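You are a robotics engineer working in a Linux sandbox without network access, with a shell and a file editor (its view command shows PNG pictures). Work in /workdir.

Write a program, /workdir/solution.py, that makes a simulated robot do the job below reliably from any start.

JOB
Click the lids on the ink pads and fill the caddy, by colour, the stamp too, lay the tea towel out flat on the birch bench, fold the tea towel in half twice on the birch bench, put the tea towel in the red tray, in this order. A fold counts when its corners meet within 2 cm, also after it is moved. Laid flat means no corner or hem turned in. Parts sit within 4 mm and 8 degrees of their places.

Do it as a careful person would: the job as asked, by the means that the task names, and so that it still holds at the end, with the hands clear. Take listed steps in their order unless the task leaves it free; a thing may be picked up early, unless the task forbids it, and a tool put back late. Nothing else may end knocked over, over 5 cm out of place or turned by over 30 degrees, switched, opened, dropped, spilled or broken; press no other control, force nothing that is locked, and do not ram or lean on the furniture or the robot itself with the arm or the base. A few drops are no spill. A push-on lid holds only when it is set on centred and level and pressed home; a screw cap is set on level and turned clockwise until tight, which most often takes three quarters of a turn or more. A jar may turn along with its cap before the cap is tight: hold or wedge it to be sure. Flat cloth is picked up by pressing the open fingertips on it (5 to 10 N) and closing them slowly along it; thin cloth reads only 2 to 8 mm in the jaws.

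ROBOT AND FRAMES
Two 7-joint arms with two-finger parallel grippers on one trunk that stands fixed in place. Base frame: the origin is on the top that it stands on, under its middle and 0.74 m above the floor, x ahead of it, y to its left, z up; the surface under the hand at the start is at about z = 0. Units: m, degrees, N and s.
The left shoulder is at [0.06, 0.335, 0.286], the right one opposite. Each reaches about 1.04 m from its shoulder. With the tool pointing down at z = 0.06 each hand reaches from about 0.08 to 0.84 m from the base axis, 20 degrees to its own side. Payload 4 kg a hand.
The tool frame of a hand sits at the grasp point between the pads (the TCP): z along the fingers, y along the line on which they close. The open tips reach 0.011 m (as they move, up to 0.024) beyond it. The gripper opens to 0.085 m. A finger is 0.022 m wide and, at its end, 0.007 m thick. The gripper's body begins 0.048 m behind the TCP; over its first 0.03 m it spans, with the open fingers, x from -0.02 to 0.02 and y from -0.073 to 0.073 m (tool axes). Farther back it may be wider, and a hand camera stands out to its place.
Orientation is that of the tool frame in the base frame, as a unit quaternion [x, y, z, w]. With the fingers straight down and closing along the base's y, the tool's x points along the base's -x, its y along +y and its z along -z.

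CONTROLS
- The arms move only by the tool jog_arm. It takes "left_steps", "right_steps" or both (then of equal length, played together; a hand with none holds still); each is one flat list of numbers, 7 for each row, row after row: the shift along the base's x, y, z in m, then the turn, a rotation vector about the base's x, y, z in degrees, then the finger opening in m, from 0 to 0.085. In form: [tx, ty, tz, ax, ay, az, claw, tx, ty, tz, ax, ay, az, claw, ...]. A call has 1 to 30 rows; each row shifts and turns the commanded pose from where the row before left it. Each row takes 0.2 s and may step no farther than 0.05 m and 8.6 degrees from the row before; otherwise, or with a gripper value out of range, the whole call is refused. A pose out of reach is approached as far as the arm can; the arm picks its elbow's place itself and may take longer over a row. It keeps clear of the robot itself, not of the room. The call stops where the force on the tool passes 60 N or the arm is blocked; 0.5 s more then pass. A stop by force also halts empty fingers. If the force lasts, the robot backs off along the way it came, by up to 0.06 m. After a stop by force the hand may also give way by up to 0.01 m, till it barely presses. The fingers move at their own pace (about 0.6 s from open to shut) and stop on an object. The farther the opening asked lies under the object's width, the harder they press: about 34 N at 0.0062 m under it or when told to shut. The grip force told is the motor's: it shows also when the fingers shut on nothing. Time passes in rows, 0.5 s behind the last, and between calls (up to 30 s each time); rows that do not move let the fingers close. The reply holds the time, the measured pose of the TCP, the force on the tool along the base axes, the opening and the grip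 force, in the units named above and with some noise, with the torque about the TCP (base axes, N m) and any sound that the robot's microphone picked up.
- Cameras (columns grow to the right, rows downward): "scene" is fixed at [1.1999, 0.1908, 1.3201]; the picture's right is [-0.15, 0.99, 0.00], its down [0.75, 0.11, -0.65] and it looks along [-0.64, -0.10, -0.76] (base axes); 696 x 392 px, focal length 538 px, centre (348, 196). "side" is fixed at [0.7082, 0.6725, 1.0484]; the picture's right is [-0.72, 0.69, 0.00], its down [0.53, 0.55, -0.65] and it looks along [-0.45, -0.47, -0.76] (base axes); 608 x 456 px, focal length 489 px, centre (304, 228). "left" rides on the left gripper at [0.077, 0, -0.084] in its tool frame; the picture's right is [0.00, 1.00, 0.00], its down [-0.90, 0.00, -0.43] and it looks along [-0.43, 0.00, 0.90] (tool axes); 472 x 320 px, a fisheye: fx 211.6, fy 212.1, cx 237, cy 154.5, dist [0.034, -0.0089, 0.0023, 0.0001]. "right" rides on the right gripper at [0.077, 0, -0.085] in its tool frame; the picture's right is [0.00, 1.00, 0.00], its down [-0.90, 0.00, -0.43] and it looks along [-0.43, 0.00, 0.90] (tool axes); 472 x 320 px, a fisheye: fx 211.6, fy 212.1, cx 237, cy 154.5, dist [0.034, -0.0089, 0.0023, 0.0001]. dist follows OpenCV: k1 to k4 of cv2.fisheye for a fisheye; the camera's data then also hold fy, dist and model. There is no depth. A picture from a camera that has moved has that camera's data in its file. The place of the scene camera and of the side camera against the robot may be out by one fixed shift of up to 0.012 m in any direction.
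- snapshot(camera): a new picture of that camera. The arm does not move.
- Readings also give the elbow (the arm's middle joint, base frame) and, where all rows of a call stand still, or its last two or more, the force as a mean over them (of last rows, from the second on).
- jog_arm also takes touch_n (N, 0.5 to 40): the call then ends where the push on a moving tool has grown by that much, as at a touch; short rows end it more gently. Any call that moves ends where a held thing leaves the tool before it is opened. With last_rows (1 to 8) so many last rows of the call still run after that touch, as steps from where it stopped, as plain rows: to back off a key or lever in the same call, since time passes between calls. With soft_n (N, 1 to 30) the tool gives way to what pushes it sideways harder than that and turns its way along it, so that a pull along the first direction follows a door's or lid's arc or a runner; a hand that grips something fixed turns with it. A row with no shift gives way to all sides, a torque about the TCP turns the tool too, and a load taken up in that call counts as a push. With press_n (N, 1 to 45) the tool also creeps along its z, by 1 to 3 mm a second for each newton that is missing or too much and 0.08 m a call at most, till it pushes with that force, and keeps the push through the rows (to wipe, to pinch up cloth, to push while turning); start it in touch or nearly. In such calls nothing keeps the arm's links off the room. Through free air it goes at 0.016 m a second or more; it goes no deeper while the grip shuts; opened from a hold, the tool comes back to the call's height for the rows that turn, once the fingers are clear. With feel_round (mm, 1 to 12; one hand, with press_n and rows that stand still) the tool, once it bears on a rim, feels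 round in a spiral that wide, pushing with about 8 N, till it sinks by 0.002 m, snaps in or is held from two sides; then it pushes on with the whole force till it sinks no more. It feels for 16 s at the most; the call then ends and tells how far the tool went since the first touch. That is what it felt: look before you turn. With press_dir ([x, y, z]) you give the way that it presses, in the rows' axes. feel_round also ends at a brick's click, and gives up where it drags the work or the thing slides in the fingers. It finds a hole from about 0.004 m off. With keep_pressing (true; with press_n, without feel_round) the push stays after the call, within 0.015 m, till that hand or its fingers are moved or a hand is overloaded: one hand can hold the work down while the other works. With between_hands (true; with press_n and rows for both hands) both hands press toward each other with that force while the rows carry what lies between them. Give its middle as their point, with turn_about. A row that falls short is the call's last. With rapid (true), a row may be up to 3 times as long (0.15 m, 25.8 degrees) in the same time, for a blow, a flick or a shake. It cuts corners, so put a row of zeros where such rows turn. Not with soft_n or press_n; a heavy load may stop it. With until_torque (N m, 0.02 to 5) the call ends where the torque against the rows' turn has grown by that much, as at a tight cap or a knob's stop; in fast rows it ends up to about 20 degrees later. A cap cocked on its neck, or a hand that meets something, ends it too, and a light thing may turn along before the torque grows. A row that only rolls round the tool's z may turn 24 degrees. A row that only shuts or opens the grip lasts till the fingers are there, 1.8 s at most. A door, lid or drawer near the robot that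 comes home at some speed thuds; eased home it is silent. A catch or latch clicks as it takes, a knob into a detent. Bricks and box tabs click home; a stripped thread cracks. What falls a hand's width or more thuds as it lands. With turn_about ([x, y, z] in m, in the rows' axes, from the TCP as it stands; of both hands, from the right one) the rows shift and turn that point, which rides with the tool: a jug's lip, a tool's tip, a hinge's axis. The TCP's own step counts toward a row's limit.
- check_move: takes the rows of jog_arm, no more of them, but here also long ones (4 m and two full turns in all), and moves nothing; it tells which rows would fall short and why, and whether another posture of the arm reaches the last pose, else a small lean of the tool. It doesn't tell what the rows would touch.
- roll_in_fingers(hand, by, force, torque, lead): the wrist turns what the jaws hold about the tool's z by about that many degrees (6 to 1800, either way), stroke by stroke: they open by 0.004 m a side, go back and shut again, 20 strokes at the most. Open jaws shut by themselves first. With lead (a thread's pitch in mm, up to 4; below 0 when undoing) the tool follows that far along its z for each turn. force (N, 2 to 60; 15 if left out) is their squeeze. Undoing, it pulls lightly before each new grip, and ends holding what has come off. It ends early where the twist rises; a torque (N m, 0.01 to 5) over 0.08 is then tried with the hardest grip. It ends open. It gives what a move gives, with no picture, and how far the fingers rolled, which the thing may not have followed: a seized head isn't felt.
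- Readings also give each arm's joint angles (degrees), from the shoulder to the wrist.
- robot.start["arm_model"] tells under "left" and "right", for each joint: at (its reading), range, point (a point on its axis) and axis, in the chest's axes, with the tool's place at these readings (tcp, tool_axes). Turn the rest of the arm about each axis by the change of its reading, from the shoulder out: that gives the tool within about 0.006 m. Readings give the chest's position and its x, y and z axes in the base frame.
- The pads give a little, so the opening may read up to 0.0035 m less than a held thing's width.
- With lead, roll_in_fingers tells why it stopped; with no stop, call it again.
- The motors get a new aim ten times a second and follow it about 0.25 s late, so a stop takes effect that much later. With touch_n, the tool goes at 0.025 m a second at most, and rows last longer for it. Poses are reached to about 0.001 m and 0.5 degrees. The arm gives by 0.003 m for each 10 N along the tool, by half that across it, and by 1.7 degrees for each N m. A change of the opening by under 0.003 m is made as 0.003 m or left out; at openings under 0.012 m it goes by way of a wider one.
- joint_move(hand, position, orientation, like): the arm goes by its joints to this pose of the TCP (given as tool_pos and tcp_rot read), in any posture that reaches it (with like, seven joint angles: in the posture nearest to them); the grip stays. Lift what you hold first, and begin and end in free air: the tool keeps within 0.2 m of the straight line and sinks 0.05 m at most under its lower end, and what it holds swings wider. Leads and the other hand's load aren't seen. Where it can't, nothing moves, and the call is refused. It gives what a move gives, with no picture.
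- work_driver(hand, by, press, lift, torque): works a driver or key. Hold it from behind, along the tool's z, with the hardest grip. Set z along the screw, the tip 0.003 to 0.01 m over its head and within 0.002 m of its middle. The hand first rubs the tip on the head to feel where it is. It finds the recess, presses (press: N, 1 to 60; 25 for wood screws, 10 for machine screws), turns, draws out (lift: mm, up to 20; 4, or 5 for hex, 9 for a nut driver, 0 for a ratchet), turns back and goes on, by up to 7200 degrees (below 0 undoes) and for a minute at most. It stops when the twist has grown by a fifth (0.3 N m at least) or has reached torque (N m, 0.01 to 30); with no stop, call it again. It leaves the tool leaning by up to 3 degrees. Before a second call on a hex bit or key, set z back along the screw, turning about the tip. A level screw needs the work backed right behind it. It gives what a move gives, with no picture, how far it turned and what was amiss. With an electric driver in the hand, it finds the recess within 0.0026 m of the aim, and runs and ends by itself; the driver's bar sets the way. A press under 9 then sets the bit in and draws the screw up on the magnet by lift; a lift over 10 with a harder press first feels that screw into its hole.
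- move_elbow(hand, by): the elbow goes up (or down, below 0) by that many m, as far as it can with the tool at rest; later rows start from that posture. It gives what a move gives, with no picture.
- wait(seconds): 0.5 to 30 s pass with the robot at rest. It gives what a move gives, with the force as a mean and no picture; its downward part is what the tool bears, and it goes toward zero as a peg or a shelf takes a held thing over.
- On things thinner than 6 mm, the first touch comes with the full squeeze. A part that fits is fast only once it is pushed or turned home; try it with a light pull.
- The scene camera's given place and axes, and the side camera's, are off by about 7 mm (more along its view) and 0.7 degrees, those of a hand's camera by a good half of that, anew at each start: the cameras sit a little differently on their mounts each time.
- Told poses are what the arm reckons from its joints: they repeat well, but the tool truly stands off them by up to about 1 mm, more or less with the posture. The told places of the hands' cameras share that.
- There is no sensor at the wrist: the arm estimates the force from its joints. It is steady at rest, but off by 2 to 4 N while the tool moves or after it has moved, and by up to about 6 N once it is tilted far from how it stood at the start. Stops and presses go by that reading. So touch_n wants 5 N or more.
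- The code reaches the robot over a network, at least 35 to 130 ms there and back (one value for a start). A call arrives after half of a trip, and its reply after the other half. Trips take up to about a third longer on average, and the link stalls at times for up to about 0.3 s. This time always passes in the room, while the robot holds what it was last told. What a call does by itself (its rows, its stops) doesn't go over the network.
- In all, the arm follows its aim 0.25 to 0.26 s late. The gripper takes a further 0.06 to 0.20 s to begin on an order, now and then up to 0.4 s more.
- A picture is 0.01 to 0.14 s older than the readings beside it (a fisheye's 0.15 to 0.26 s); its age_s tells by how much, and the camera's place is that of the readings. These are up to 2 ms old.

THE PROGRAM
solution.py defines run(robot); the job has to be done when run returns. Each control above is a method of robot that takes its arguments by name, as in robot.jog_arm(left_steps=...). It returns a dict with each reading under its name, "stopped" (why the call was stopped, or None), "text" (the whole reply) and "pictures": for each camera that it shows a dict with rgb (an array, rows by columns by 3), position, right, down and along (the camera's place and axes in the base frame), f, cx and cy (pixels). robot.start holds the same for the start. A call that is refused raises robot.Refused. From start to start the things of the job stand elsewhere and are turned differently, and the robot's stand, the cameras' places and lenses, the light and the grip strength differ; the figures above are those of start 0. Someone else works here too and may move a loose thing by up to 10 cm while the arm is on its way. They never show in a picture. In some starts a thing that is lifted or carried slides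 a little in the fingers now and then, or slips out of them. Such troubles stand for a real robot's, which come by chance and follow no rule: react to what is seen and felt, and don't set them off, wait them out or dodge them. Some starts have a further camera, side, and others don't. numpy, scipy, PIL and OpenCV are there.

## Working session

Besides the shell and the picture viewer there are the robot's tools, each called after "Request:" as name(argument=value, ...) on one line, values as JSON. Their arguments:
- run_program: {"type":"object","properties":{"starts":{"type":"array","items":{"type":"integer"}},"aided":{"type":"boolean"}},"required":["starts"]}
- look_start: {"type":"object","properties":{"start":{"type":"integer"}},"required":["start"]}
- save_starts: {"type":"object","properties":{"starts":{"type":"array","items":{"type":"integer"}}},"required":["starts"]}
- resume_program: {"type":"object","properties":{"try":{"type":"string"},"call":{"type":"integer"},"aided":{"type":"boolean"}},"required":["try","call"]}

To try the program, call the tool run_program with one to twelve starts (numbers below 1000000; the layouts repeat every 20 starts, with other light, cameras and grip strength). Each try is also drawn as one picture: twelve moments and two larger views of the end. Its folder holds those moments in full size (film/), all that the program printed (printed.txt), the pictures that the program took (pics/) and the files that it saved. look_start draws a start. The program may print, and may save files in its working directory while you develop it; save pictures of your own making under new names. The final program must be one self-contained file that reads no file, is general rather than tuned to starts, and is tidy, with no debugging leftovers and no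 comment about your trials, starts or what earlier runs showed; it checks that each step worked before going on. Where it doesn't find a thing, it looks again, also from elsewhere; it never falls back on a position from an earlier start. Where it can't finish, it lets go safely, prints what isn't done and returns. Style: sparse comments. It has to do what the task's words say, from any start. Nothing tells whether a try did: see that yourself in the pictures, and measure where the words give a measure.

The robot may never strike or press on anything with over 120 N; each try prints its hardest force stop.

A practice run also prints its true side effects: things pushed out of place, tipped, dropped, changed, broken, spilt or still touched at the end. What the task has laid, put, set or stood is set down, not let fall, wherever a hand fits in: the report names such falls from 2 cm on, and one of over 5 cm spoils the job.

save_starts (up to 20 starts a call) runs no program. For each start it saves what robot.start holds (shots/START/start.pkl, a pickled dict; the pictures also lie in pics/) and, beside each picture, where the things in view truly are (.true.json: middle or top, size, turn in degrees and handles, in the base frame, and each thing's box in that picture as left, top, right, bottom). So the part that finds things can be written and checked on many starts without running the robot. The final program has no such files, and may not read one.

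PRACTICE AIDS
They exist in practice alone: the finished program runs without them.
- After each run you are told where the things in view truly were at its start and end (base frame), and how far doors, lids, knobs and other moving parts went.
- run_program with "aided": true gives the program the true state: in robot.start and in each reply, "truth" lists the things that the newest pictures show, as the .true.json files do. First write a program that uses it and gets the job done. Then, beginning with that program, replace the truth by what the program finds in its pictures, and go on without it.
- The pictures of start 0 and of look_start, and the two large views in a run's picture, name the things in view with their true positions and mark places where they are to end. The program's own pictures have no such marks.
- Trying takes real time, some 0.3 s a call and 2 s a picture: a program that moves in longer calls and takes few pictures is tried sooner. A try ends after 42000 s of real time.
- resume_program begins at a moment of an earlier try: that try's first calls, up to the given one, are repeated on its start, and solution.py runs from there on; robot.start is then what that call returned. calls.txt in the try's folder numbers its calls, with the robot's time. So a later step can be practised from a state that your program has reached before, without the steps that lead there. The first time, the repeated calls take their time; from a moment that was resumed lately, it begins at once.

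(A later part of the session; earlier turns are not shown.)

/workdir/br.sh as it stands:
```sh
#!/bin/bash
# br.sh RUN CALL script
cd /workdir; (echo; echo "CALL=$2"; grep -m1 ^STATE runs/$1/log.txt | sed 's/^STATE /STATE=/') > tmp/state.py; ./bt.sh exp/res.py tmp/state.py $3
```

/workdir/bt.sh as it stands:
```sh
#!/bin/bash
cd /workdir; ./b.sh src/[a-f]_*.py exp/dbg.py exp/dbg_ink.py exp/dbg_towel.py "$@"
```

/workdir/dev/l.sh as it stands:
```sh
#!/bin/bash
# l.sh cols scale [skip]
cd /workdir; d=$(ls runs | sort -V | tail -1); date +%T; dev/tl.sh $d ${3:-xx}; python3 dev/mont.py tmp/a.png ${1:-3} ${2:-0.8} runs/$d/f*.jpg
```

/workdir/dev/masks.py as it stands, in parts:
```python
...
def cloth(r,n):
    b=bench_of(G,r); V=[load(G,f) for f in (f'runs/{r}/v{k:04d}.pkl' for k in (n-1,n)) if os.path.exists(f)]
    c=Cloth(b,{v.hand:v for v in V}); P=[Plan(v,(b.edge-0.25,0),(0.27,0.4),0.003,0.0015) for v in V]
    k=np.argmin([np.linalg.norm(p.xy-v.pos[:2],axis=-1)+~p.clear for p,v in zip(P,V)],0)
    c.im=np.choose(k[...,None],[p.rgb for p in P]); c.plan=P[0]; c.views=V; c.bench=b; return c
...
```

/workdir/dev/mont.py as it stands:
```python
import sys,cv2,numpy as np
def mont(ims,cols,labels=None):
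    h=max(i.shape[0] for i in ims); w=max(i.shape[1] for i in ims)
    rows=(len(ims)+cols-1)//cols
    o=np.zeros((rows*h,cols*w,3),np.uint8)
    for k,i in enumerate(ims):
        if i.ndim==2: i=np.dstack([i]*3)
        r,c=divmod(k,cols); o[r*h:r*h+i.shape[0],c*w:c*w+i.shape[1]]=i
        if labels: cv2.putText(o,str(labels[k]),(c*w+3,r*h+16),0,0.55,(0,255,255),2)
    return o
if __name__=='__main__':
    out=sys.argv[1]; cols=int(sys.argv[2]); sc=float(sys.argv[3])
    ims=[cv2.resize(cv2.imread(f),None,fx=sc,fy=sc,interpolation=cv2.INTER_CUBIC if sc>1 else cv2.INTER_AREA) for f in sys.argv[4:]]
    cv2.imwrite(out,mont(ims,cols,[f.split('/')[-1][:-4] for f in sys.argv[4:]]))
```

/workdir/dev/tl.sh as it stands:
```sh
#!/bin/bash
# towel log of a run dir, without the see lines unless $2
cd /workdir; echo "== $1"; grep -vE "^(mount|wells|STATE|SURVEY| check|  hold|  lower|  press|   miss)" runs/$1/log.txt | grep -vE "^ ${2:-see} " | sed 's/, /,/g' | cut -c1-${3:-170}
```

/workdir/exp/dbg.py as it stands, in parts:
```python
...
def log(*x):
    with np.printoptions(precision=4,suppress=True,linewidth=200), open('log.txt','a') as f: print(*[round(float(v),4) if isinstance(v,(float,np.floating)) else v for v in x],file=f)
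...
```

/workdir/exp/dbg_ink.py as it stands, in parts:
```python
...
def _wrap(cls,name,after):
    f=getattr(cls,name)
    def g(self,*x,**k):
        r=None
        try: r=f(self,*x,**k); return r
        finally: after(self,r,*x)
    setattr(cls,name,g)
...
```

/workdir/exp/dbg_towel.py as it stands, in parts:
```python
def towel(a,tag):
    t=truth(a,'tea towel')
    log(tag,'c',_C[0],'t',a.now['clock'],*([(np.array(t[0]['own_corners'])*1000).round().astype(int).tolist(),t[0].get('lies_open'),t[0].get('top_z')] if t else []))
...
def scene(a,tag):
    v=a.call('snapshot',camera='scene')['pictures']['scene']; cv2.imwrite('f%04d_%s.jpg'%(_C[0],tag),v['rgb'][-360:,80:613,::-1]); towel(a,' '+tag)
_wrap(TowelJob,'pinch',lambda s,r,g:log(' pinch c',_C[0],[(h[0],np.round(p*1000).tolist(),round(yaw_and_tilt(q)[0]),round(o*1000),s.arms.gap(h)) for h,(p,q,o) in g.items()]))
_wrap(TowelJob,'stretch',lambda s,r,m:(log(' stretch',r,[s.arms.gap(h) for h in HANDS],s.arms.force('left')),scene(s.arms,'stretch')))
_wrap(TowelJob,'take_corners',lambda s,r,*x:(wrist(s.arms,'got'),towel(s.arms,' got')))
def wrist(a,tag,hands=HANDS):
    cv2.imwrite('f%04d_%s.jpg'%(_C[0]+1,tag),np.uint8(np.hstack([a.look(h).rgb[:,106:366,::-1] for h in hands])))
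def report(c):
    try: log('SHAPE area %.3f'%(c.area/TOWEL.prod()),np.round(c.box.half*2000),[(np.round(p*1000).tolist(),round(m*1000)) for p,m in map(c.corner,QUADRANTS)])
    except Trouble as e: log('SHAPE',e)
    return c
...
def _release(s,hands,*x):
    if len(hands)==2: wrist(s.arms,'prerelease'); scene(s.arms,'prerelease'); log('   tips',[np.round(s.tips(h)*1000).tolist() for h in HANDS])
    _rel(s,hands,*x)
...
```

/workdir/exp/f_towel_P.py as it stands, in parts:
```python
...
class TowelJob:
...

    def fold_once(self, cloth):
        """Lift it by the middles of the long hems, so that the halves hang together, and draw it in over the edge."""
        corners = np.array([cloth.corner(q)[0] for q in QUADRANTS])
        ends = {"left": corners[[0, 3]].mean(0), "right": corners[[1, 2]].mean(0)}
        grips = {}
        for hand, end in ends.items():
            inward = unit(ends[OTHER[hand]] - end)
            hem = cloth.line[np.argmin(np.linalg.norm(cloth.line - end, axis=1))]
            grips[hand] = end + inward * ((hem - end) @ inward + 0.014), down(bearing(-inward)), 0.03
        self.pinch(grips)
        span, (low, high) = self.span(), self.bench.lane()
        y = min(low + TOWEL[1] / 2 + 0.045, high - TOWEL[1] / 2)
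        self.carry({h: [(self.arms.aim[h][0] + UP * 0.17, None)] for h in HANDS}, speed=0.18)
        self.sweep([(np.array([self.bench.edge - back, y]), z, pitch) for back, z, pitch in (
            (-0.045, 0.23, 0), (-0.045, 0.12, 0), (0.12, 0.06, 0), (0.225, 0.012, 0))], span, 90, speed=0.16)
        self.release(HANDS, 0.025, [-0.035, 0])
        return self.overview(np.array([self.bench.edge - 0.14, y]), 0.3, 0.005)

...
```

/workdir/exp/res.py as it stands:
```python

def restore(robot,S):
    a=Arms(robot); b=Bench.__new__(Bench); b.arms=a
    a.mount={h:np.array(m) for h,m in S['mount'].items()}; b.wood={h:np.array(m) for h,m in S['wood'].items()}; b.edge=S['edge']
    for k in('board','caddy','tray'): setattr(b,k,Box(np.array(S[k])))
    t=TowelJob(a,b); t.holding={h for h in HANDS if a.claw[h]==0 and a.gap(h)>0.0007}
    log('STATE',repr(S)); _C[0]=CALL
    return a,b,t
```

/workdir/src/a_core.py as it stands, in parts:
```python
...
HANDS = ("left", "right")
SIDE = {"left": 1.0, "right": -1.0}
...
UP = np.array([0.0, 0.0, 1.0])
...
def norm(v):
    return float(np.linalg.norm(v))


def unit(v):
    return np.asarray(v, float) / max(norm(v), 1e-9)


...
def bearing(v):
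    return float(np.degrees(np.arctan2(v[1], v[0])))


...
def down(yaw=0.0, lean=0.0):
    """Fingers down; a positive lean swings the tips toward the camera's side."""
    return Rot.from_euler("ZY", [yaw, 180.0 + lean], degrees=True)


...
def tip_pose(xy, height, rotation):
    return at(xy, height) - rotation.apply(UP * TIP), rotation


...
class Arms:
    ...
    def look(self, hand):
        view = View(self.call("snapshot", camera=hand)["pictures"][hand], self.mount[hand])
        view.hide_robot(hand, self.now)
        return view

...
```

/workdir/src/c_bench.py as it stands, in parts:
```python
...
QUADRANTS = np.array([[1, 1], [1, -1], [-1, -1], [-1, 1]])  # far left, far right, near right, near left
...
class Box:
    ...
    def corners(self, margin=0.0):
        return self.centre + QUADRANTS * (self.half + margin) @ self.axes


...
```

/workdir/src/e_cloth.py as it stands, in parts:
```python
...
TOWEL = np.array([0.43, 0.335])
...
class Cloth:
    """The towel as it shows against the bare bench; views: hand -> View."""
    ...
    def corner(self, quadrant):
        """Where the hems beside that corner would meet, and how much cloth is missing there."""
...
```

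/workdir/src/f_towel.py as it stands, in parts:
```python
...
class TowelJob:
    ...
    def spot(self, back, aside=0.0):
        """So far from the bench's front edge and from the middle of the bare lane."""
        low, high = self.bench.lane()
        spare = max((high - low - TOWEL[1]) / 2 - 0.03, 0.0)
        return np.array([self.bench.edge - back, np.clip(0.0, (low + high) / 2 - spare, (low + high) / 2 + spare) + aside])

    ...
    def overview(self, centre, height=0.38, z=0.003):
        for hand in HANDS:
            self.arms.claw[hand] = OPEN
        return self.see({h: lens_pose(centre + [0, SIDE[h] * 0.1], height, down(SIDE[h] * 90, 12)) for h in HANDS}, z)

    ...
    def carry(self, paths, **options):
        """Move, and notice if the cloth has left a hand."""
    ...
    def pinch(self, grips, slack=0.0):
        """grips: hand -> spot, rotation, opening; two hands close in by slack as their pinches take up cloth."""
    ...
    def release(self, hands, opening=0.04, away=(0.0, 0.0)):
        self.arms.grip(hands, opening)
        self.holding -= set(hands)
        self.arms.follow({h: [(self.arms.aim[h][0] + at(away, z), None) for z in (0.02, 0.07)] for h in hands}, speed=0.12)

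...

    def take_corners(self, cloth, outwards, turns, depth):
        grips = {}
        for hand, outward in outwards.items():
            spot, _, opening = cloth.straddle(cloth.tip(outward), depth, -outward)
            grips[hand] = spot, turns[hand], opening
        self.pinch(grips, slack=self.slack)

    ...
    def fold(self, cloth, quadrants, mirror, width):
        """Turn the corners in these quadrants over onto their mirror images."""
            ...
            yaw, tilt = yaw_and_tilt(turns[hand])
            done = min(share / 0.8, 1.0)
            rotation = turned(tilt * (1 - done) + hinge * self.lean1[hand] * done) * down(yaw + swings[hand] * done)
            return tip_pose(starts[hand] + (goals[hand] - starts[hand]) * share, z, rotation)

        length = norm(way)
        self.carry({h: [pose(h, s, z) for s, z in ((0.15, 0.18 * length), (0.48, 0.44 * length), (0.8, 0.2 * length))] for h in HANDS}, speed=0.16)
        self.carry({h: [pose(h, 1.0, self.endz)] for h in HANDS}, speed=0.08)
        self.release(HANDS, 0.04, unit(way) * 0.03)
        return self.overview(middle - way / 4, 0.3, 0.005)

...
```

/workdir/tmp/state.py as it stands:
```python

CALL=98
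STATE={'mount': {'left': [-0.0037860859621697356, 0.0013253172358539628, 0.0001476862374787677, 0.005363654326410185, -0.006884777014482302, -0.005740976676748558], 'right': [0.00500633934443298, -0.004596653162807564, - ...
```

Request:
resume_program(try="021_start11", call=98, aided=true)

```text
start 11: the program ran to its end; ended at 246 s after 43 calls; force stops 0; side effects: none; picture: runs/026_start11/film.png
truly, at the start (base frame, m): round ink pad middle [0.345, -0.393, 0.02], turned -172.0 degrees; round ink pad middle [0.408, -0.196, 0.018], turned -162.0 degrees; round ink pad middle [0.484, -0.315, 0.02], turned 90.0 degrees; round ink pad middle [0.357, -0.264, 0.02], turned 3.0 degrees; star stamp middle [0.418, -0.315, 0.031], turned 90.0 degrees; ink pad lid middle [0.505, -0.206, 0.014], turned 121.0 degrees; ink pad lid middle [0.418, -0.387, 0.014], turned -90.0 degrees; ink pad lid middle [0.352, -0.315, 0.014], turned -90.0 degrees; ink pad lid middle [0.482, -0.43, 0.013], turned 125.0 degrees; tea towel middle [0.352, 0.021, 0.022], its own corners [[0.455, 0.097, 0.001], [0.362, 0.045, 0.001], [0.251, 0.071, 0.001], [0.42, -0.04, 0.001]], 20% lying open; birch bench top [0.165, 0.03, 0.0], turned 90.0 degrees; towel tray top [0.353, 0.378, 0.004], turned 84.0 degrees; ink board middle [0.36, -0.315, 0.003], turned 90.0 degrees; ink caddy middle [0.258, -0.315, 0.013], turned 90.0 degrees; red tray middle [0.353, 0.378, 0.018], turned 84.0 degrees
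truly, at the end (base frame, m): round ink pad middle [0.345, -0.393, 0.02], turned -172.0 degrees; round ink pad middle [0.408, -0.196, 0.018], turned -162.0 degrees; round ink pad middle [0.484, -0.315, 0.02], turned 90.0 degrees; round ink pad middle [0.357, -0.264, 0.02], turned 3.0 degrees; star stamp middle [0.418, -0.315, 0.031], turned 90.0 degrees; ink pad lid middle [0.504, -0.204, 0.014], turned 124.0 degrees; ink pad lid middle [0.418, -0.387, 0.014], turned -90.0 degrees; ink pad lid middle [0.352, -0.315, 0.014], turned -90.0 degrees; ink pad lid middle [0.482, -0.43, 0.013], turned 125.0 degrees; tea towel middle [0.446, 0.106, 0.01], its own corners [[0.541, 0.164, 0.04], [0.504, 0.178, 0.001], [0.558, 0.168, 0.006], [0.551, 0.175, 0.022]], 25% lying open; birch bench top [0.165, 0.03, 0.0], turned 90.0 degrees; towel tray top [0.353, 0.378, 0.004], turned 84.0 degrees; red tray middle [0.353, 0.378, 0.018], turned 84.0 degrees; ink board middle [0.36, -0.315, 0.003], turned 90.0 degrees; ink caddy middle [0.258, -0.315, 0.013], turned 90.0 degrees
```

```bash
cd /workdir && dev/l.sh 3 0.8
```

```text
08:08:36
== 026_start11
 see c 100 t 192.1 [[541,-161,1],[518,176,1],[100,158,4],[113,-160,5]] 0.95 0.013
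 pinch c 104 [('l',[119.0,150.0],136,58,0.0023),('r',[121.0,-149.0],-134,52,0.002)]
 got c 106 t 200.5 [[535,-163,1],[515,174,1],[108,153,28],[118,-148,28]] 0.9 0.046
 stretch 0.3029 [0.0023,0.002] [-0.3 -3.5  0.2]
 stretch c 108 t 202.0 [[535,-163,1],[515,174,1],[109,160,28],[118,-155,28]] 0.89 0.046
 prerelease c 113 t 208.1 [[542,-160,1],[515,174,1],[512,161,10],[529,-145,14]] 0.45 0.042
   tips [[510.0,156.0,18.0],[530.0,-143.0,18.0]]
 see c 118 t 213.9 [[542,-161,2],[515,174,1],[529,155,39],[568,-152,22]] 0.51 0.039
SHAPE area 0.489 [218. 340.] [([550.0,171.0],15),([551.0,-158.0],6),([347.0,-169.0],1),([336.0,165.0],-2)]
 elbow 120 l 0.047 [ 0.11 -0.01  0.53] [ 0.11 -0.    0.54] 0.9
   !! 120 220.5 move_elbow ['left hand out of reach,approached as far as the arm can: row 1']
 elbow 121 r 0.038 [ 0.27 -0.11  0.57] [ 0.3  -0.19  0.6 ] 1.8
 elbow 123 l 0.041 [ 0.12 -0.02  0.5 ] [0.2  0.03 0.54] 1.9
 pinch c 126 [('l',[356.0,-157.0],-135,63,0.0043),('r',[535.0,-146.0],135,78,0.0032)]
 got c 128 t 231.7 [[541,-159,27],[509,161,1],[552,149,15],[559,-161,34]] 0.46 0.048
 stretch 0.176 [0.0041,0.0032] [ 1.9  0.8 -0.5]
 stretch c 130 t 233.2 [[545,-159,26],[509,161,1],[552,148,15],[563,-161,33]] 0.46 0.048
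 prerelease c 135 t 239.0 [[538,172,18],[504,178,1],[560,167,1],[543,187,14]] 0.22 0.043
   tips [[358.0,154.0,18.0],[527.0,161.0,19.0]]
 see c 140 t 245.8 [[541,164,40],[504,178,1],[558,168,6],[551,175,22]] 0.25 0.046
SHAPE area 0.234 [229. 169.] [([551.0,194.0],11),([551.0,37.0],3),([338.0,16.0],3),([320.0,195.0],40)]
 end c 141 t 245.8 [[541,164,40],[504,178,1],[558,168,6],[551,175,22]] 0.25 0.046
```

View /workdir/tmp/a.png

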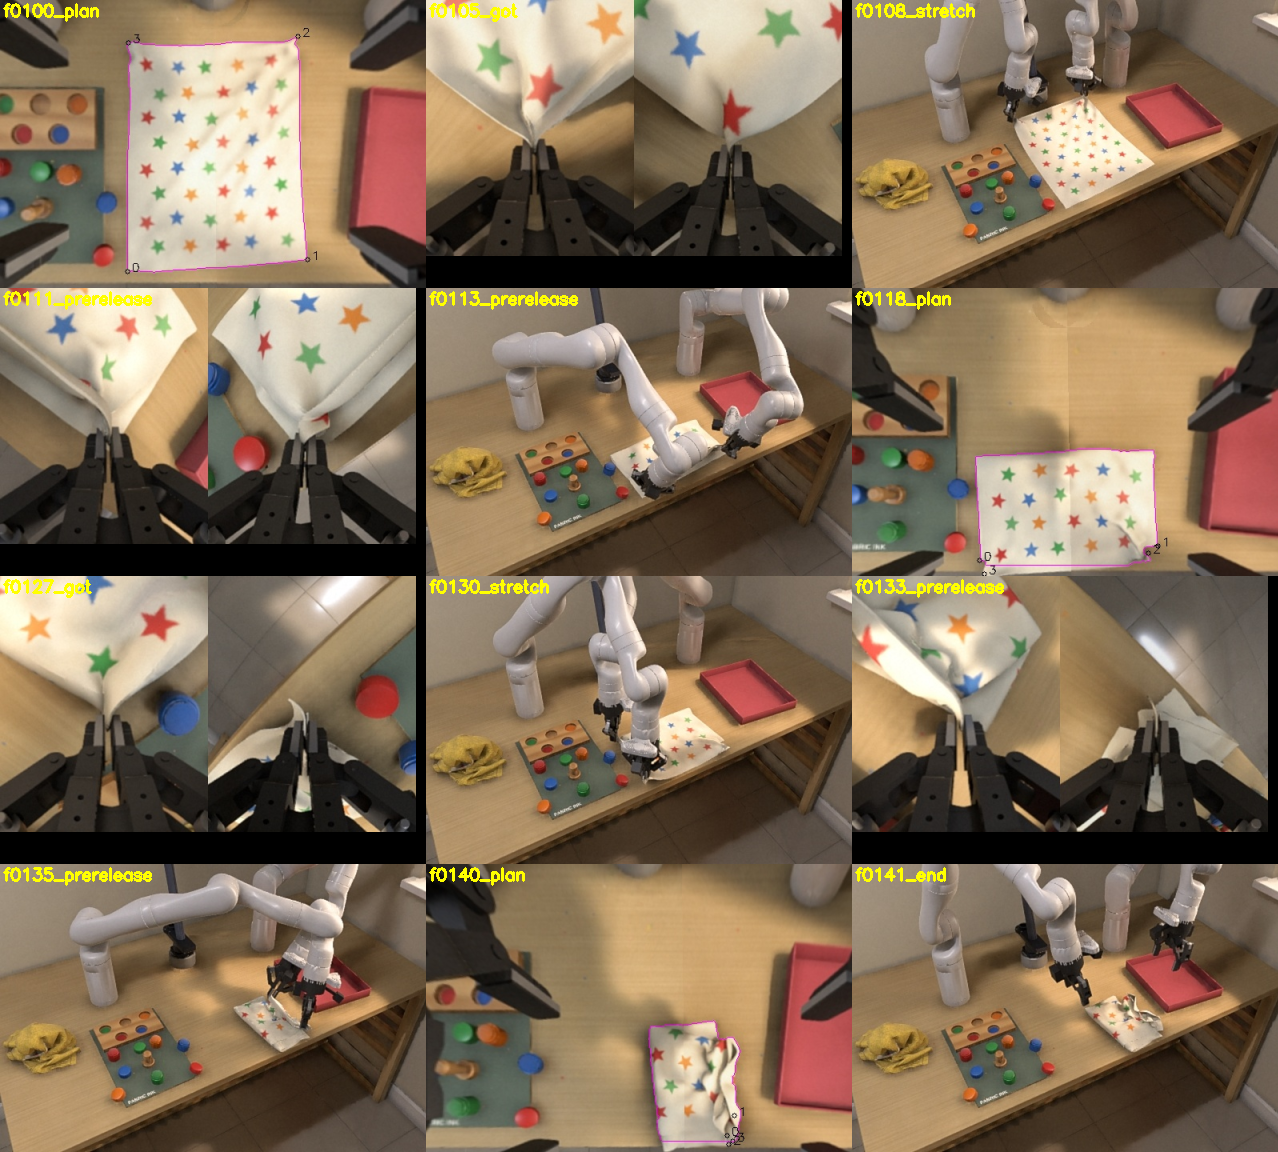

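```bash
cd /workdir && ls runs; for r in runs/01[2-6]*; do echo == $r; cut -c1-200 $r/log.txt 2>/dev/null| grep -v "^   miss" | tail -14; done; dev/tl.sh 021_start11 xx | tail -24; cat exp/e8.py exp/e9.py
```

```text
005_start0
005_start2
005_start7
008_start2
013_start2
014_start0
014_start11
014_start13
014_start18
017_start2
018_start0
018_start11
018_start13
018_start17
019_start0
019_start11
019_start15
020_start0
021_start1
021_start11
021_start15
022_start11
023_start11
024_start11
025_start11
026_start11
== runs/013_start2
  TOWEL f1_end [[0.531, 0.193, 0.008], [0.534, -0.132, 0.024], [0.537, -0.149, 0.002], [0.526, 0.188, 0.001]] 0.49 0.061 {}
   !! 121.2 jog_arm ['left hand out of reach, approached as far as the arm can: row 1 (row 1: joint 4 at its end (1 is at the shoulder); short by 0.009 m and 0.0 degrees)']
  TOWEL f1_off [[0.531, 0.193, 0.008], [0.534, -0.132, 0.024], [0.537, -0.149, 0.002], [0.526, 0.188, 0.001]] 0.51 0.024 {}
  TOWEL top [[0.531, 0.193, 0.008], [0.534, -0.132, 0.024], [0.537, -0.149, 0.002], [0.526, 0.188, 0.001]] 0.51 0.024 {}
pinch left t 132.6 rt 160 [0.3439, 0.0207, 0.0271] F [5.5, 0.6, 7.1] gap 0.0024 35.8 []
pinch right t 132.6 rt 160 [0.5146, 0.0249, 0.027] F [-3.0, -2.7, 6.7] gap 0.0045 35.5 []
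  TOWEL f2_pinch [[0.534, 0.155, 0.01], [0.542, -0.101, 0.024], [0.547, -0.122, 0.002], [0.523, 0.171, 0.003]] 0.43 0.024 {}
hang left t 135.6 rt 184 [0.3439, -0.1154, 0.2139] F [4.7, 0.3, 0.0] gap 0.0024 35.9 []
hang right t 135.6 rt 184 [0.5156, -0.1133, 0.2099] F [-2.6, 0.3, -0.7] gap 0.0045 35.9 []
  TOWEL f2_hang [[0.548, -0.088, 0.076], [0.538, -0.15, 0.063], [0.537, -0.132, 0.032], [0.518, -0.085, 0.034]] 0.1 0.207 {}
  TOWEL f2_end [[0.549, 0.014, 0.001], [0.546, -0.018, 0.031], [0.538, -0.045, 0.002], [0.51, -0.002, 0.001]] 0.26 0.031 {}
   !! 142.2 jog_arm ['right hand out of reach, approached as far as the arm can: row 4 (row 4: joint 4 at its end (1 is at the shoulder); short by 0.009 m and 0.0 degrees)']
  TOWEL f2_off [[0.547, 0.014, 0.001], [0.539, -0.021, 0.025], [0.53, -0.046, 0.003], [0.507, -0.007, 0.001]] 0.27 0.032 {}
  TOWEL top [[0.547, 0.014, 0.001], [0.539, -0.021, 0.025], [0.53, -0.046, 0.003], [0.507, -0.007, 0.001]] 0.27 0.032 {}
== runs/014_start0
  TOWEL s call 4 [[381, 94, 1], [293, 33, 1], [182, 112, 1], [245, 72, 19]] 0.17 0.063 {}
roll 150 right t 4.8 rt 6 [0.4484, -0.3362, 0.2427] F [-1.3, -0.4, -0.5] gap 0.0853 0.1 j [-21.4, 23.7, -25.9, 92.4, 6.5, 75.4, 154.4]
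roll 58 right t 8.0 rt 9 [0.3602, -0.2853, 0.1502] F [-0.3, -1.4, -1.7] gap 0.0853 0.1 j [8.2, 15.6, -11.7, 123.6, 17.5, 45.8, 57.7]
roll -16 right t 12.9 rt 15 [0.4031, -0.315, 0.1774] F [0.0, -1.1, -0.7] gap 0.0853 0.1 j [6.4, 24.4, 6.4, 103.4, -3.0, 67.3, 1.4]
roll -127 right t 17.4 rt 19 [0.3783, -0.3215, 0.0902] F [1.5, -2.2, -0.9] gap 0.0853 0.1 j [52.5, 33.7, 40.3, 125.3, 4.8, 34.8, -110.0]
roll 150 right t 25.4 rt 27 [0.2897, -0.3279, 0.0898] F [0.6, -1.7, -0.4] gap 0.0853 0.2 j [-44.5, 41.9, -51.6, 122.1, 23.7, 55.1, 131.9]
roll 137 right t 28.1 rt 30 [0.517, -0.4138, 0.0847] F [-0.3, -0.2, -2.1] gap 0.0853 0.1 j [-35.3, 43.6, -39.5, 99.3, 34.9, 50.1, 120.2]
roll -114 left t 34.6 rt 36 [0.4187, -0.2139, 0.2022] F [-0.6, 1.2, 1.1] gap 0.0853 0.1 j [43.6, 60.8, -38.8, 33.4, 24.8, 93.3, 115.8]
roll -25 left t 38.0 rt 40 [0.3997, -0.2815, 0.0868] F [-0.5, 0.1, 1.1] gap 0.0853 0.1 j [36.1, 54.2, -28.9, 82.5, 1.5, 19.4, 40.4]
roll 71 left t 43.5 rt 46 [0.402, -0.2153, 0.1341] F [-0.2, -0.2, 0.1] gap 0.0853 0.0 j [62.8, 54.1, 12.7, 53.0, -10.6, 73.5, -52.4]
roll 150 left t 46.7 rt 49 [0.3833, -0.2706, 0.1084] F [-0.7, 0.6, 0.7] gap 0.0853 0.1 j [66.6, 53.8, 21.9, 62.7, -33.8, 58.7, -118.9]
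  TOWEL e call 32 [[381, 94, 1], [293, 33, 1], [182, 112, 1], [245, 72, 19]] 0.17 0.063 {}
== runs/014_start11
  TOWEL s call 4 [[455, 97, 1], [362, 45, 1], [251, 71, 1], [420, -40, 1]] 0.2 0.069 {}
roll 149 right t 5.2 rt 6 [0.4469, -0.3355, 0.2436] F [1.7, -1.2, -1.9] gap 0.0853 0.1 j [-18.7, 22.8, -21.9, 92.7, 4.7, 75.2, 156.1]
roll 58 right t 9.0 rt 10 [0.3599, -0.2856, 0.1491] F [0.3, 0.6, 0.5] gap 0.0853 0.0 j [10.9, 15.6, -8.4, 123.7, 16.4, 45.4, 59.0]
roll -16 right t 13.6 rt 16 [0.4032, -0.3155, 0.1779] F [1.9, 0.8, -1.9] gap 0.0853 0.1 j [8.6, 24.5, 9.5, 103.3, -4.1, 67.6, 2.4]
roll -127 right t 17.2 rt 19 [0.3791, -0.3223, 0.0913] F [0.9, -0.4, -1.2] gap 0.0853 0.1 j [55.5, 35.1, 44.6, 125.1, 0.8, 35.1, -105.9]
roll 150 right t 25.0 rt 27 [0.2894, -0.328, 0.091] F [3.1, -0.5, -2.0] gap 0.0853 0.1 j [-42.2, 40.1, -48.0, 122.0, 20.9, 54.4, 135.3]
roll 137 right t 27.6 rt 29 [0.5181, -0.4131, 0.0847] F [1.4, 1.6, -0.9] gap 0.0853 0.1 j [-33.0, 42.4, -35.9, 99.4, 32.0, 48.8, 122.6]
roll -114 left t 34.6 rt 36 [0.4206, -0.2147, 0.2033] F [-1.3, 0.3, -0.1] gap 0.0853 0.0 j [44.8, 60.4, -33.2, 32.1, 19.9, 93.7, 117.7]
roll -25 left t 38.4 rt 40 [0.3996, -0.281, 0.0859] F [0.1, 0.1, 0.2] gap 0.0853 0.1 j [37.8, 53.3, -25.7, 83.0, -5.5, 18.8, 46.0]
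roll 71 left t 44.4 rt 46 [0.4035, -0.2146, 0.136] F [0.2, 0.9, 0.1] gap 0.0853 0.0 j [64.5, 54.5, 17.6, 52.2, -14.5, 75.0, -50.1]
roll 150 left t 47.5 rt 50 [0.3826, -0.2699, 0.1083] F [0.0, 1.2, 0.5] gap 0.0853 0.0 j [69.6, 54.5, 28.2, 63.0, -38.7, 60.4, -116.3]
  TOWEL e call 32 [[455, 97, 1], [362, 45, 1], [251, 71, 1], [420, -40, 1]] 0.2 0.069 {}
== runs/014_start13
  TOWEL s call 4 [[457, 114, 1], [360, 46, 1], [216, 114, 2], [254, 74, 31]] 0.18 0.063 {}
roll 149 right t 4.0 rt 5 [0.4469, -0.3361, 0.2423] F [-0.2, -0.4, 0.7] gap 0.0851 0.0 j [-37.1, 30.5, -52.5, 92.0, 18.8, 78.2, 141.4]
roll 58 right t 7.1 rt 8 [0.3595, -0.2856, 0.1494] F [0.4, -1.4, 1.2] gap 0.0851 0.0 j [-7.4, 18.1, -31.3, 123.3, 25.3, 48.0, 48.8]
roll -16 right t 11.8 rt 13 [0.4034, -0.3153, 0.1785] F [-0.2, -0.6, 2.4] gap 0.0851 0.0 j [-6.1, 25.1, -11.0, 102.8, 3.8, 67.6, -6.5]
roll -127 right t 15.4 rt 17 [0.379, -0.3214, 0.0914] F [1.8, -1.0, 2.5] gap 0.0851 0.1 j [39.5, 30.2, 21.9, 124.5, 20.9, 37.6, -127.0]
roll 150 right t 23.2 rt 24 [0.2903, -0.3287, 0.0918] F [2.0, 0.0, 0.8] gap 0.0851 0.2 j [-51.7, 51.6, -66.9, 121.5, 35.1, 62.7, 117.0]
roll 137 right t 25.2 rt 26 [0.5189, -0.414, 0.0858] F [-0.8, -0.2, 0.3] gap 0.0851 0.1 j [-43.2, 51.0, -56.1, 98.4, 48.8, 58.9, 109.3]
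roll -114 left t 30.7 rt 32 [0.419, -0.2139, 0.2026] F [-0.7, 1.8, -0.7] gap 0.0851 0.0 j [43.3, 61.4, -41.0, 32.8, 26.6, 94.0, 115.4]
roll -25 left t 33.7 rt 35 [0.3999, -0.2814, 0.0857] F [0.0, -0.1, -0.2] gap 0.0851 0.1 j [35.6, 54.5, -29.8, 82.6, 4.2, 19.2, 38.3]
roll 71 left t 39.1 rt 41 [0.4027, -0.2154, 0.1358] F [-0.1, 0.9, -1.3] gap 0.0851 0.0 j [62.1, 54.2, 10.9, 52.2, -8.9, 74.1, -53.2]
roll 150 left t 42.2 rt 44 [0.384, -0.2702, 0.1082] F [-0.5, 1.1, -1.1] gap 0.0851 0.0 j [65.9, 53.6, 20.3, 62.6, -32.1, 58.3, -119.6]
  TOWEL e call 32 [[457, 114, 1], [360, 46, 1], [216, 114, 2], [254, 74, 31]] 0.18 0.063 {}
== runs/014_start18
  TOWEL s call 4 [[434, 57, 1], [340, 16, 1], [254, 90, 1], [331, -24, 2]] 0.19 0.068 {}
roll 149 right t 4.2 rt 5 [0.4481, -0.3359, 0.2429] F [0.9, 0.0, 0.0] gap 0.0853 0.1 j [-24.3, 24.7, -30.4, 92.0, 8.2, 76.0, 152.4]
roll 58 right t 7.4 rt 9 [0.3598, -0.2858, 0.1499] F [0.7, -0.1, 0.1] gap 0.0853 0.0 j [5.6, 15.9, -14.9, 123.6, 18.9, 46.1, 55.9]
roll -16 right t 12.4 rt 14 [0.4037, -0.3142, 0.1778] F [0.4, -0.3, 1.0] gap 0.0853 0.0 j [4.3, 24.6, 3.4, 103.0, -2.0, 67.6, -0.2]
roll -127 right t 16.1 rt 18 [0.379, -0.3197, 0.0907] F [1.8, -1.2, 0.0] gap 0.0853 0.0 j [50.7, 33.2, 37.5, 124.6, 7.2, 35.8, -112.8]
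roll 150 right t 24.1 rt 25 [0.2903, -0.33, 0.0906] F [1.2, 0.6, -0.6] gap 0.0853 0.1 j [-46.1, 43.1, -53.9, 121.8, 25.3, 56.2, 130.2]
roll 137 right t 26.3 rt 28 [0.5195, -0.415, 0.0841] F [0.3, -0.7, 0.8] gap 0.0853 0.0 j [-36.4, 44.7, -41.7, 98.7, 36.8, 51.4, 119.0]
roll -114 left t 32.8 rt 34 [0.4211, -0.2138, 0.2041] F [-0.7, -1.8, -2.0] gap 0.0853 0.1 j [44.9, 60.0, -32.3, 32.7, 19.2, 93.1, 117.8]
roll -25 left t 36.7 rt 38 [0.4007, -0.2814, 0.0859] F [2.1, -1.0, -0.9] gap 0.0853 0.2 j [37.5, 53.5, -25.8, 82.6, -6.6, 19.3, 47.2]
roll 71 left t 42.3 rt 44 [0.4036, -0.215, 0.1348] F [0.8, -2.1, -0.5] gap 0.0853 0.0 j [64.5, 54.8, 17.9, 52.1, -15.2, 75.1, -49.9]
roll 150 left t 45.6 rt 47 [0.3835, -0.2714, 0.1075] F [0.9, 0.3, -0.8] gap 0.0853 0.1 j [69.3, 55.0, 28.2, 62.0, -38.9, 61.2, -116.2]
  TOWEL e call 32 [[434, 57, 1], [340, 16, 1], [254, 90, 1], [331, -24, 2]] 0.19 0.068 {}
 stretch 0.2973 [0.0029,0.0023] [-2.4 -2.5  0.1]
 stretch c 91 t 181.5 [[449,-133,45],[426,188,103],[409,160,446],[413,-157,440]] 0.09 0.47
 prerelease c 93 t 186.9 [[541,-161,1],[518,176,1],[116,159,24],[121,-155,23]] 0.88 0.038
 see c 98 t 192.0 [[541,-161,1],[518,176,1],[100,158,4],[113,-160,5]] 0.95 0.013
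SHAPE area 0.951 [434. 336.] [([519.0,174.0],2),([542.0,-161.0],4),([114.0,-157.0],-3),([110.0,160.0],-1)]
 pinch c 103 [('l',[519.0,6.0],1,45,0.0023),('r',[129.0,2.0],-179,45,0.0029)]
 prerelease c 106 t 212.6 [[535,40,1],[526,81,1],[95,80,4],[103,81,1]] 0.49 0.027
 see c 111 t 218.3 [[535,40,1],[526,82,1],[95,80,4],[103,81,1]] 0.5 0.019
SHAPE area 0.490 [439. 174.] [([537.0,81.0],10),([529.0,-79.0],-4),([106.0,-87.0],0),([101.0,80.0],-3)]
 see c 114 t 221.4 [[535,40,1],[526,82,1],[95,80,4],[103,81,1]] 0.5 0.019
   !! 117 230.6 jog_arm ['the right upper arm leant on something,up to 28 N']
   !! 118 232.5 jog_arm ['the right upper arm leant on something,up to 27 N']
 pinch c 118 [('l',[519.0,66.0],-134,78,0.0017),('r',[519.0,-64.0],136,68,0.0032)]
 got c 121 t 232.5 [[541,38,1],[527,65,32],[107,79,5],[113,78,1]] 0.46 0.047
 see c 125 t 245.7 [[362,-87,17],[402,64,119],[441,48,8],[469,4,5]] 0.27 0.131
 prerelease c 127 t 248.3 [[378,-92,13],[443,20,19],[441,48,6],[469,4,5]] 0.26 0.047
 see c 132 t 255.3 [[371,-96,9],[443,22,4],[442,47,6],[469,-1,6]] 0.26 0.045
SHAPE area 0.261 [228. 186.] [([448.0,44.0],5),([439.0,-141.0],2),([236.0,-113.0],6),([244.0,48.0],1)]
 see c 135 t 257.6 [[371,-96,9],[443,22,4],[442,47,6],[469,-1,6]] 0.26 0.045
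   !! 138 267.5 jog_arm ['the right forearm leant on something,up to 23 N']
 pinch c 140 [('l',[436.0,18.0],-142,85,0.0029),('r',[430.0,-117.0],128,85,0.0043)]
 got c 143 t 269.7 [[375,-96,21],[441,7,33],[447,13,42],[446,2,19]] 0.22 0.064
 prerelease c 146 t 279.5 [[373,325,18],[449,423,19],[455,430,27],[454,418,5]] 0.21 0.055
 end c 152 t 292.7 [[373,324,18],[455,430,20],[455,436,18],[460,418,10]] 0.23 0.052
def run(robot):
    a=Arms(robot)
    C=film(a,'flat',['left'])[:,:2]; C[1]+=[0.01,-0.006]
    FL,FR,NR,NL=C
    goto(a,{'left':([0.25,0.2],0.12,135,0),'right':([0.25,-0.2],0.12,-135,0)})
    J={'left':(NL,bis(NL,NR,FL),FL,bis(FL,FR,NL),0.012),'right':(NR,bis(NR,NL,FR),FR,bis(FR,FL,NR),0.012)}
    C=fold(a,J,{'left':40,'right':0},0.035,'f1',short=0.008)[:,:2]
    for h in HANDS: a.claw[h]=0
    T={'left':(C[3]+J['left'][3]*0.012,0.05,225,0),'right':(C[2]+J['right'][3]*0.012,0.05,-225,0)}
    goto(a,T)
    for n in (5,28):
        a.follow({h:[pose(T[h][0],0.008,T[h][2])] for h in HANDS},speed=0.05)
        a.grip(HANDS,0,hold=n,press_n=7); film(a,'pat',['left'])
        a.follow({h:[pose(T[h][0],0.04,T[h][2])] for h in HANDS}); C=film(a,'patted',['left'])[:,:2]
    ex=unit(FL-NL+FR-NR); FL=(C[0]+C[3])/2; FR=(C[1]+C[2])/2; NL=FL-ex*0.21; NR=FR-ex*0.21
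    goto(a,{'left':([0.33,-0.05],0.15,40,0),'right':([0.52,-0.2],0.12,-225,0)}); film(a,'top',['left'])
    J={'left':(NR,bis(NR,NL,FR),NL,bis(NL,NR,FL),0.027),'right':(FR,bis(FR,FL,NR),FL,bis(FL,FR,NL),0.015)}
    C=fold(a,J,{'left':0,'right':0},0.045,'f2',0.065,flipcam=HANDS,short=0.012)[:,:2]
def run(robot):
    a=Arms(robot)
    C=film(a,'flat',['left'])[:,:2]; C[1]+=[0.012,-0.008]
    FL,FR,NR,NL=C
    goto(a,{'left':([0.33,0.2],0.12,90,0),'right':([0.33,-0.2],0.12,-90,0)})
    ML=(FL+NL)/2; MR=(FR+NR)/2; ey=unit(ML-MR); ex=np.array([ey[1],-ey[0]])
    S={'left':(ML-ey*0.014,yaw_for('left',bearing(-ey)),0),'right':(MR+ey*0.014,yaw_for('right',bearing(ey)),0)}
    C=midfold(a,S,0.215,-ex,0.03,'f1',0.045)[:,:2]
    FL=(C[0]+C[3])/2; FR=(C[1]+C[2])/2; ey=unit(FL-FR); ex=np.array([ey[1],-ey[0]]); MF=(FL+FR)/2
    goto(a,{'left':([0.33,0.02],0.2,0,0),'right':([0.52,-0.25],0.12,-180,0)}); film(a,'top',['left'])
    S={'left':(MF-ex*0.19,yaw_for('left',bearing(-ex)),0),'right':(MF-ex*0.018,yaw_for('right',bearing(ex)),0)}
    C=midfold(a,S,0.167,ey,0.08,'f2',0.06,lean=20)[:,:2]
    goto(a,{'left':([0.38,0.02],0.15,0,0),'right':([0.52,-0.25],0.12,-180,0)}); film(a,'top',['left'])
```

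```bash
cd /workdir && python3 - <<'E'
p='src/f_towel.py'; s=open(p).read()
o=open('exp/f_towel_P.py').read()
f1=o[o.index('    def fold_once'):o.index('    def take_corners')]
f1=f1.replace('''        ends = {"left": corners[[0, 3]].mean(0), "right": corners[[1, 2]].mean(0)}
''','''        ends = {h: far + unit(near - far) * TOWEL[0] / 2 for h, far, near in zip(HANDS, corners[:2], corners[:1:-1])}
''').replace("0.03\n","0.045\n")
s=s.replace('    def take_corners',f1+'    def take_corners')
s=s.replace("self.release(HANDS, 0.04, unit(way) * 0.03)","self.release(HANDS, 0.025, unit(way) * 0.035)")
open(p,'w').write(s)
E
cat > exp/r_f1.py <<'E'
def run(robot):
    a,b,t=restore(robot,STATE)
    try:
        t.lean1=dict(left=62,right=35); t.swing=dict(left=0,right=0); t.endz=0.025
        c=Cloth(b,{h:a.look(h) for h in HANDS})
        if c.area>0.1: c=report(t.fold_once(c))
        c=report(t.fold(c,QUADRANTS[[1,2]],[1,-1],TOWEL[0]/2)); scene(a,'end')
    except Trouble as e: log('TROUBLE',e); scene(a,'trouble')
E
sed -i "s/,scene(s.arms,'stretch')))/,))/" exp/dbg_towel.py
./br.sh 021_start11 98 exp/r_f1.py
```

```text
(no output)
```

Request:
resume_program(try="021_start11", call=98, aided=true)

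```text
start 11: the program ran to its end; ended at 241 s after 38 calls; force stops 0; side effects: none; picture: runs/027_start11/film.png
truly, at the start (base frame, m): round ink pad middle [0.345, -0.393, 0.02], turned -172.0 degrees; round ink pad middle [0.408, -0.196, 0.018], turned -162.0 degrees; round ink pad middle [0.484, -0.315, 0.02], turned 90.0 degrees; round ink pad middle [0.357, -0.264, 0.02], turned 3.0 degrees; star stamp middle [0.418, -0.315, 0.031], turned 90.0 degrees; ink pad lid middle [0.505, -0.206, 0.014], turned 121.0 degrees; ink pad lid middle [0.418, -0.387, 0.014], turned -90.0 degrees; ink pad lid middle [0.352, -0.315, 0.014], turned -90.0 degrees; ink pad lid middle [0.482, -0.43, 0.013], turned 125.0 degrees; tea towel middle [0.352, 0.021, 0.022], its own corners [[0.455, 0.097, 0.001], [0.362, 0.045, 0.001], [0.251, 0.071, 0.001], [0.42, -0.04, 0.001]], 20% lying open; birch bench top [0.165, 0.03, 0.0], turned 90.0 degrees; towel tray top [0.353, 0.378, 0.004], turned 84.0 degrees; ink board middle [0.36, -0.315, 0.003], turned 90.0 degrees; ink caddy middle [0.258, -0.315, 0.013], turned 90.0 degrees; red tray middle [0.353, 0.378, 0.018], turned 84.0 degrees
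truly, at the end (base frame, m): round ink pad middle [0.345, -0.393, 0.02], turned -172.0 degrees; round ink pad middle [0.408, -0.196, 0.018], turned -162.0 degrees; round ink pad middle [0.484, -0.315, 0.02], turned 90.0 degrees; round ink pad middle [0.357, -0.264, 0.02], turned 3.0 degrees; star stamp middle [0.418, -0.315, 0.031], turned 90.0 degrees; ink pad lid middle [0.505, -0.203, 0.014], turned 122.0 degrees; ink pad lid middle [0.418, -0.387, 0.014], turned -90.0 degrees; ink pad lid middle [0.352, -0.315, 0.014], turned -90.0 degrees; ink pad lid middle [0.482, -0.43, 0.013], turned 125.0 degrees; tea towel middle [0.404, 0.124, 0.007], its own corners [[0.493, 0.166, 0.037], [0.524, 0.159, 0.002], [0.52, 0.175, 0.001], [0.365, 0.042, 0.028]], 24% lying open; birch bench top [0.165, 0.03, 0.0], turned 90.0 degrees; towel tray top [0.35, 0.381, 0.004], turned 85.0 degrees; red tray middle [0.35, 0.381, 0.018], turned 85.0 degrees; ink board middle [0.36, -0.315, 0.003], turned 90.0 degrees; ink caddy middle [0.258, -0.315, 0.013], turned 90.0 degrees
```

```bash
cd /workdir && dev/l.sh 3 0.8
```

```text
08:13:24
== 027_start11
 see c 100 t 192.1 [[541,-161,1],[518,176,1],[100,158,4],[113,-160,5]] 0.95 0.013
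 elbow 102 r 0.02 [ 0.16 -0.17  0.66] [ 0.17 -0.2   0.67] 1.2
 pinch c 105 [('l',[306.0,149.0],94,45,0.0023),('r',[326.0,-148.0],-86,45,0.0023)]
 prerelease c 110 t 210.2 [[526,-164,3],[526,171,2],[520,185,1],[523,-153,1]] 0.49 0.024
   tips [[326.0,159.0,10.0],[326.0,-138.0,9.0]]
 see c 115 t 214.9 [[526,-164,3],[526,171,2],[520,185,1],[523,-153,1]] 0.5 0.015
SHAPE area 0.511 [220. 347.] [([526.0,184.0],5),([529.0,-164.0],5),([308.0,-153.0],4),([312.0,175.0],0)]
 elbow 117 r 0.02 [ 0.14 -0.16  0.66] [ 0.15 -0.18  0.67] 1.1
 pinch c 121 [('l',[516.0,-149.0],135,67,0.002),('r',[323.0,-142.0],-135,71,0.0041)]
 got c 123 t 226.3 [[512,-152,39],[525,161,2],[518,177,1],[507,-159,4]] 0.47 0.047
 stretch 0.1856 [0.002,0.0041] [-3.1  0.  -0.7]
 elbow 126 r 0.021 [0.15 0.06 0.43] [0.18 0.04 0.45] 1.4
 prerelease c 130 t 234.5 [[512,183,34],[524,159,2],[520,175,1],[366,41,29]] 0.23 0.039
   tips [[511.0,173.0,26.0],[328.0,166.0,25.0]]
   !! 132 236.9 jog_arm ['right hand out of reach,approached as far as the arm can: row 3 (row 3: joint 6 at its end (1 is at the shoulder); short by 0.012 m and 0.0 degr
 see c 135 t 240.3 [[493,166,37],[524,159,2],[520,175,1],[365,42,28]] 0.24 0.046
SHAPE area 0.242 [225. 175.] [([527.0,186.0],8),([507.0,36.0],1),([293.0,66.0],-1),([312.0,229.0],7)]
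 end c 136 t 240.3 [[493,166,37],[524,159,2],[520,175,1],[365,42,28]] 0.24 0.046
```

View /workdir/tmp/a.png

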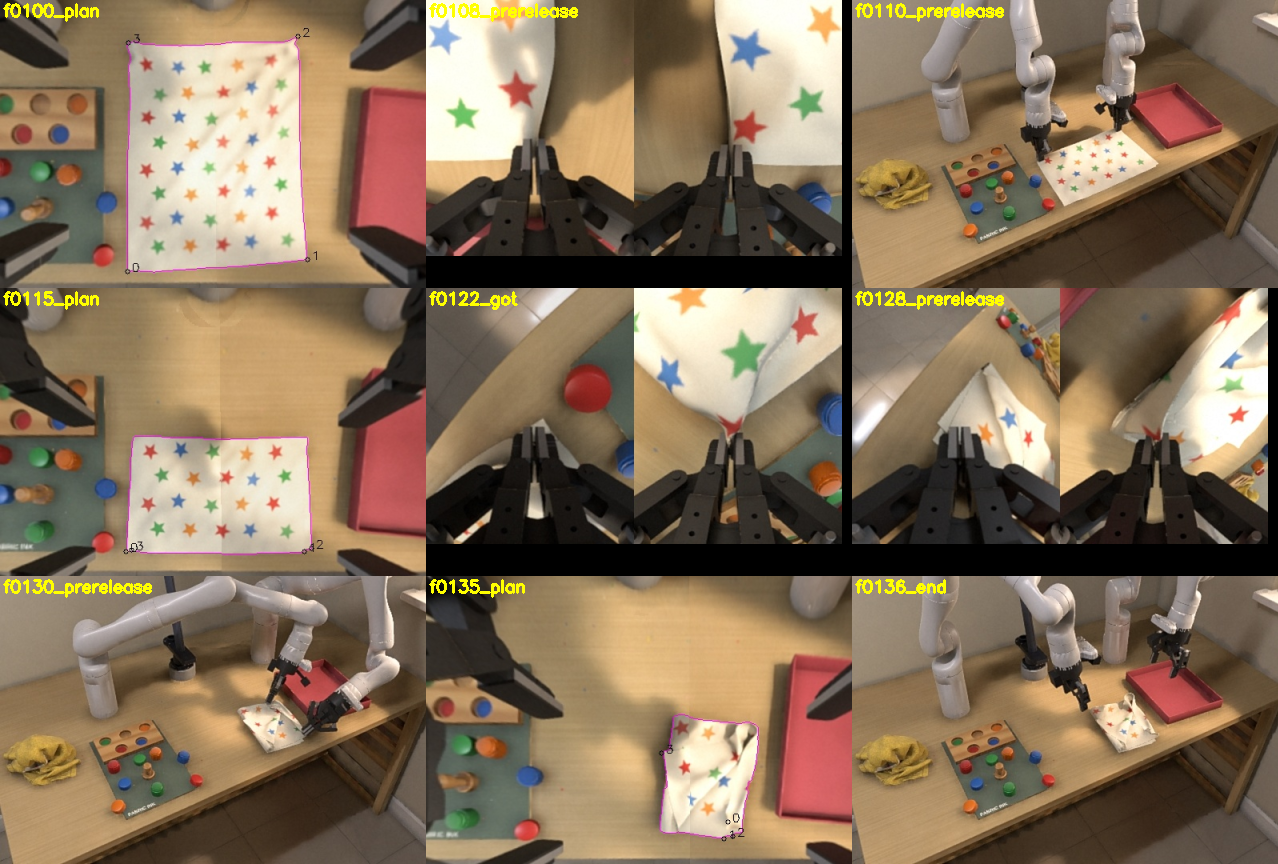

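```bash
cd /workdir && cp src/f_towel.py exp/f_towel_flip.py && python3 - <<'E'
p='src/f_towel.py'; s=open(p).read()
s=s.replace('''    def take_corners''','''    op2, in2, sp2 = 0.045, 0.014, 0.008
    def fold_again(self, cloth):
        corners = np.array([cloth.corner(q)[0] for q in QUADRANTS])
        ends = {"left": corners[2:].mean(0), "right": corners[:2].mean(0)}
        ahead, grips = unit(ends["right"] - ends["left"]), {}
        for (hand, end), depth in zip(ends.items(), (self.sp2, -self.in2)):
            hem = cloth.line[np.argmin(np.linalg.norm(cloth.line - end, axis=1))]
            grips[hand] = end + ahead * ((hem - end) @ ahead + depth), down(bearing(-ahead)), self.op2
        self.pinch(grips)
        span = self.span()
        self.carry({h: [(self.arms.aim[h][0] + UP * 0.16, None)] for h in HANDS}, speed=0.18)
        for stops in (((0.08, 0.2), (-0.04, 0.19)), ((-0.04, 0.1), (0.1, 0.05), (0.19, 0.014))):
            self.carry({h: [tip_pose(self.spot(back, SIDE[h] * span / 2), z, down(90)) for back, z in stops] for h in HANDS}, speed=0.14)
            scene(self.arms, 'hang')
        self.release(HANDS, 0.025, [-0.035, 0])
        return self.overview(self.spot(0.12), 0.3, 0.006)

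    def take_corners''')
open(p,'w').write(s)
E
cat > exp/r_f1.py <<'E'
def run(robot):
    a,b,t=restore(robot,STATE)
    try:
        c=Cloth(b,{h:a.look(h) for h in HANDS})
        c=report(t.fold_again(c))
    except Trouble as e: log('TROUBLE',e); scene(a,'trouble')
E
python3 - <<'E'
p='/workdir/exp/dbg_towel.py'; s=open(p).read()
s=s.replace("wrist(s.arms,'prerelease'); scene(s.arms,'prerelease')","wrist(s.arms,'prerelease'); towel(s.arms,' prerelease')")
s=s.replace("_wrap(TowelJob,'take_corners',lambda s,r,*x:(wrist(s.arms,'got'),towel(s.arms,' got')))","_wrap(TowelJob,'pinch',lambda s,r,g:len(g)==2 and (wrist(s.arms,'got'),towel(s.arms,' got')))")
open(p,'w').write(s)
E
./br.sh 027_start11 115 exp/r_f1.py
```

```text
(no output)
```

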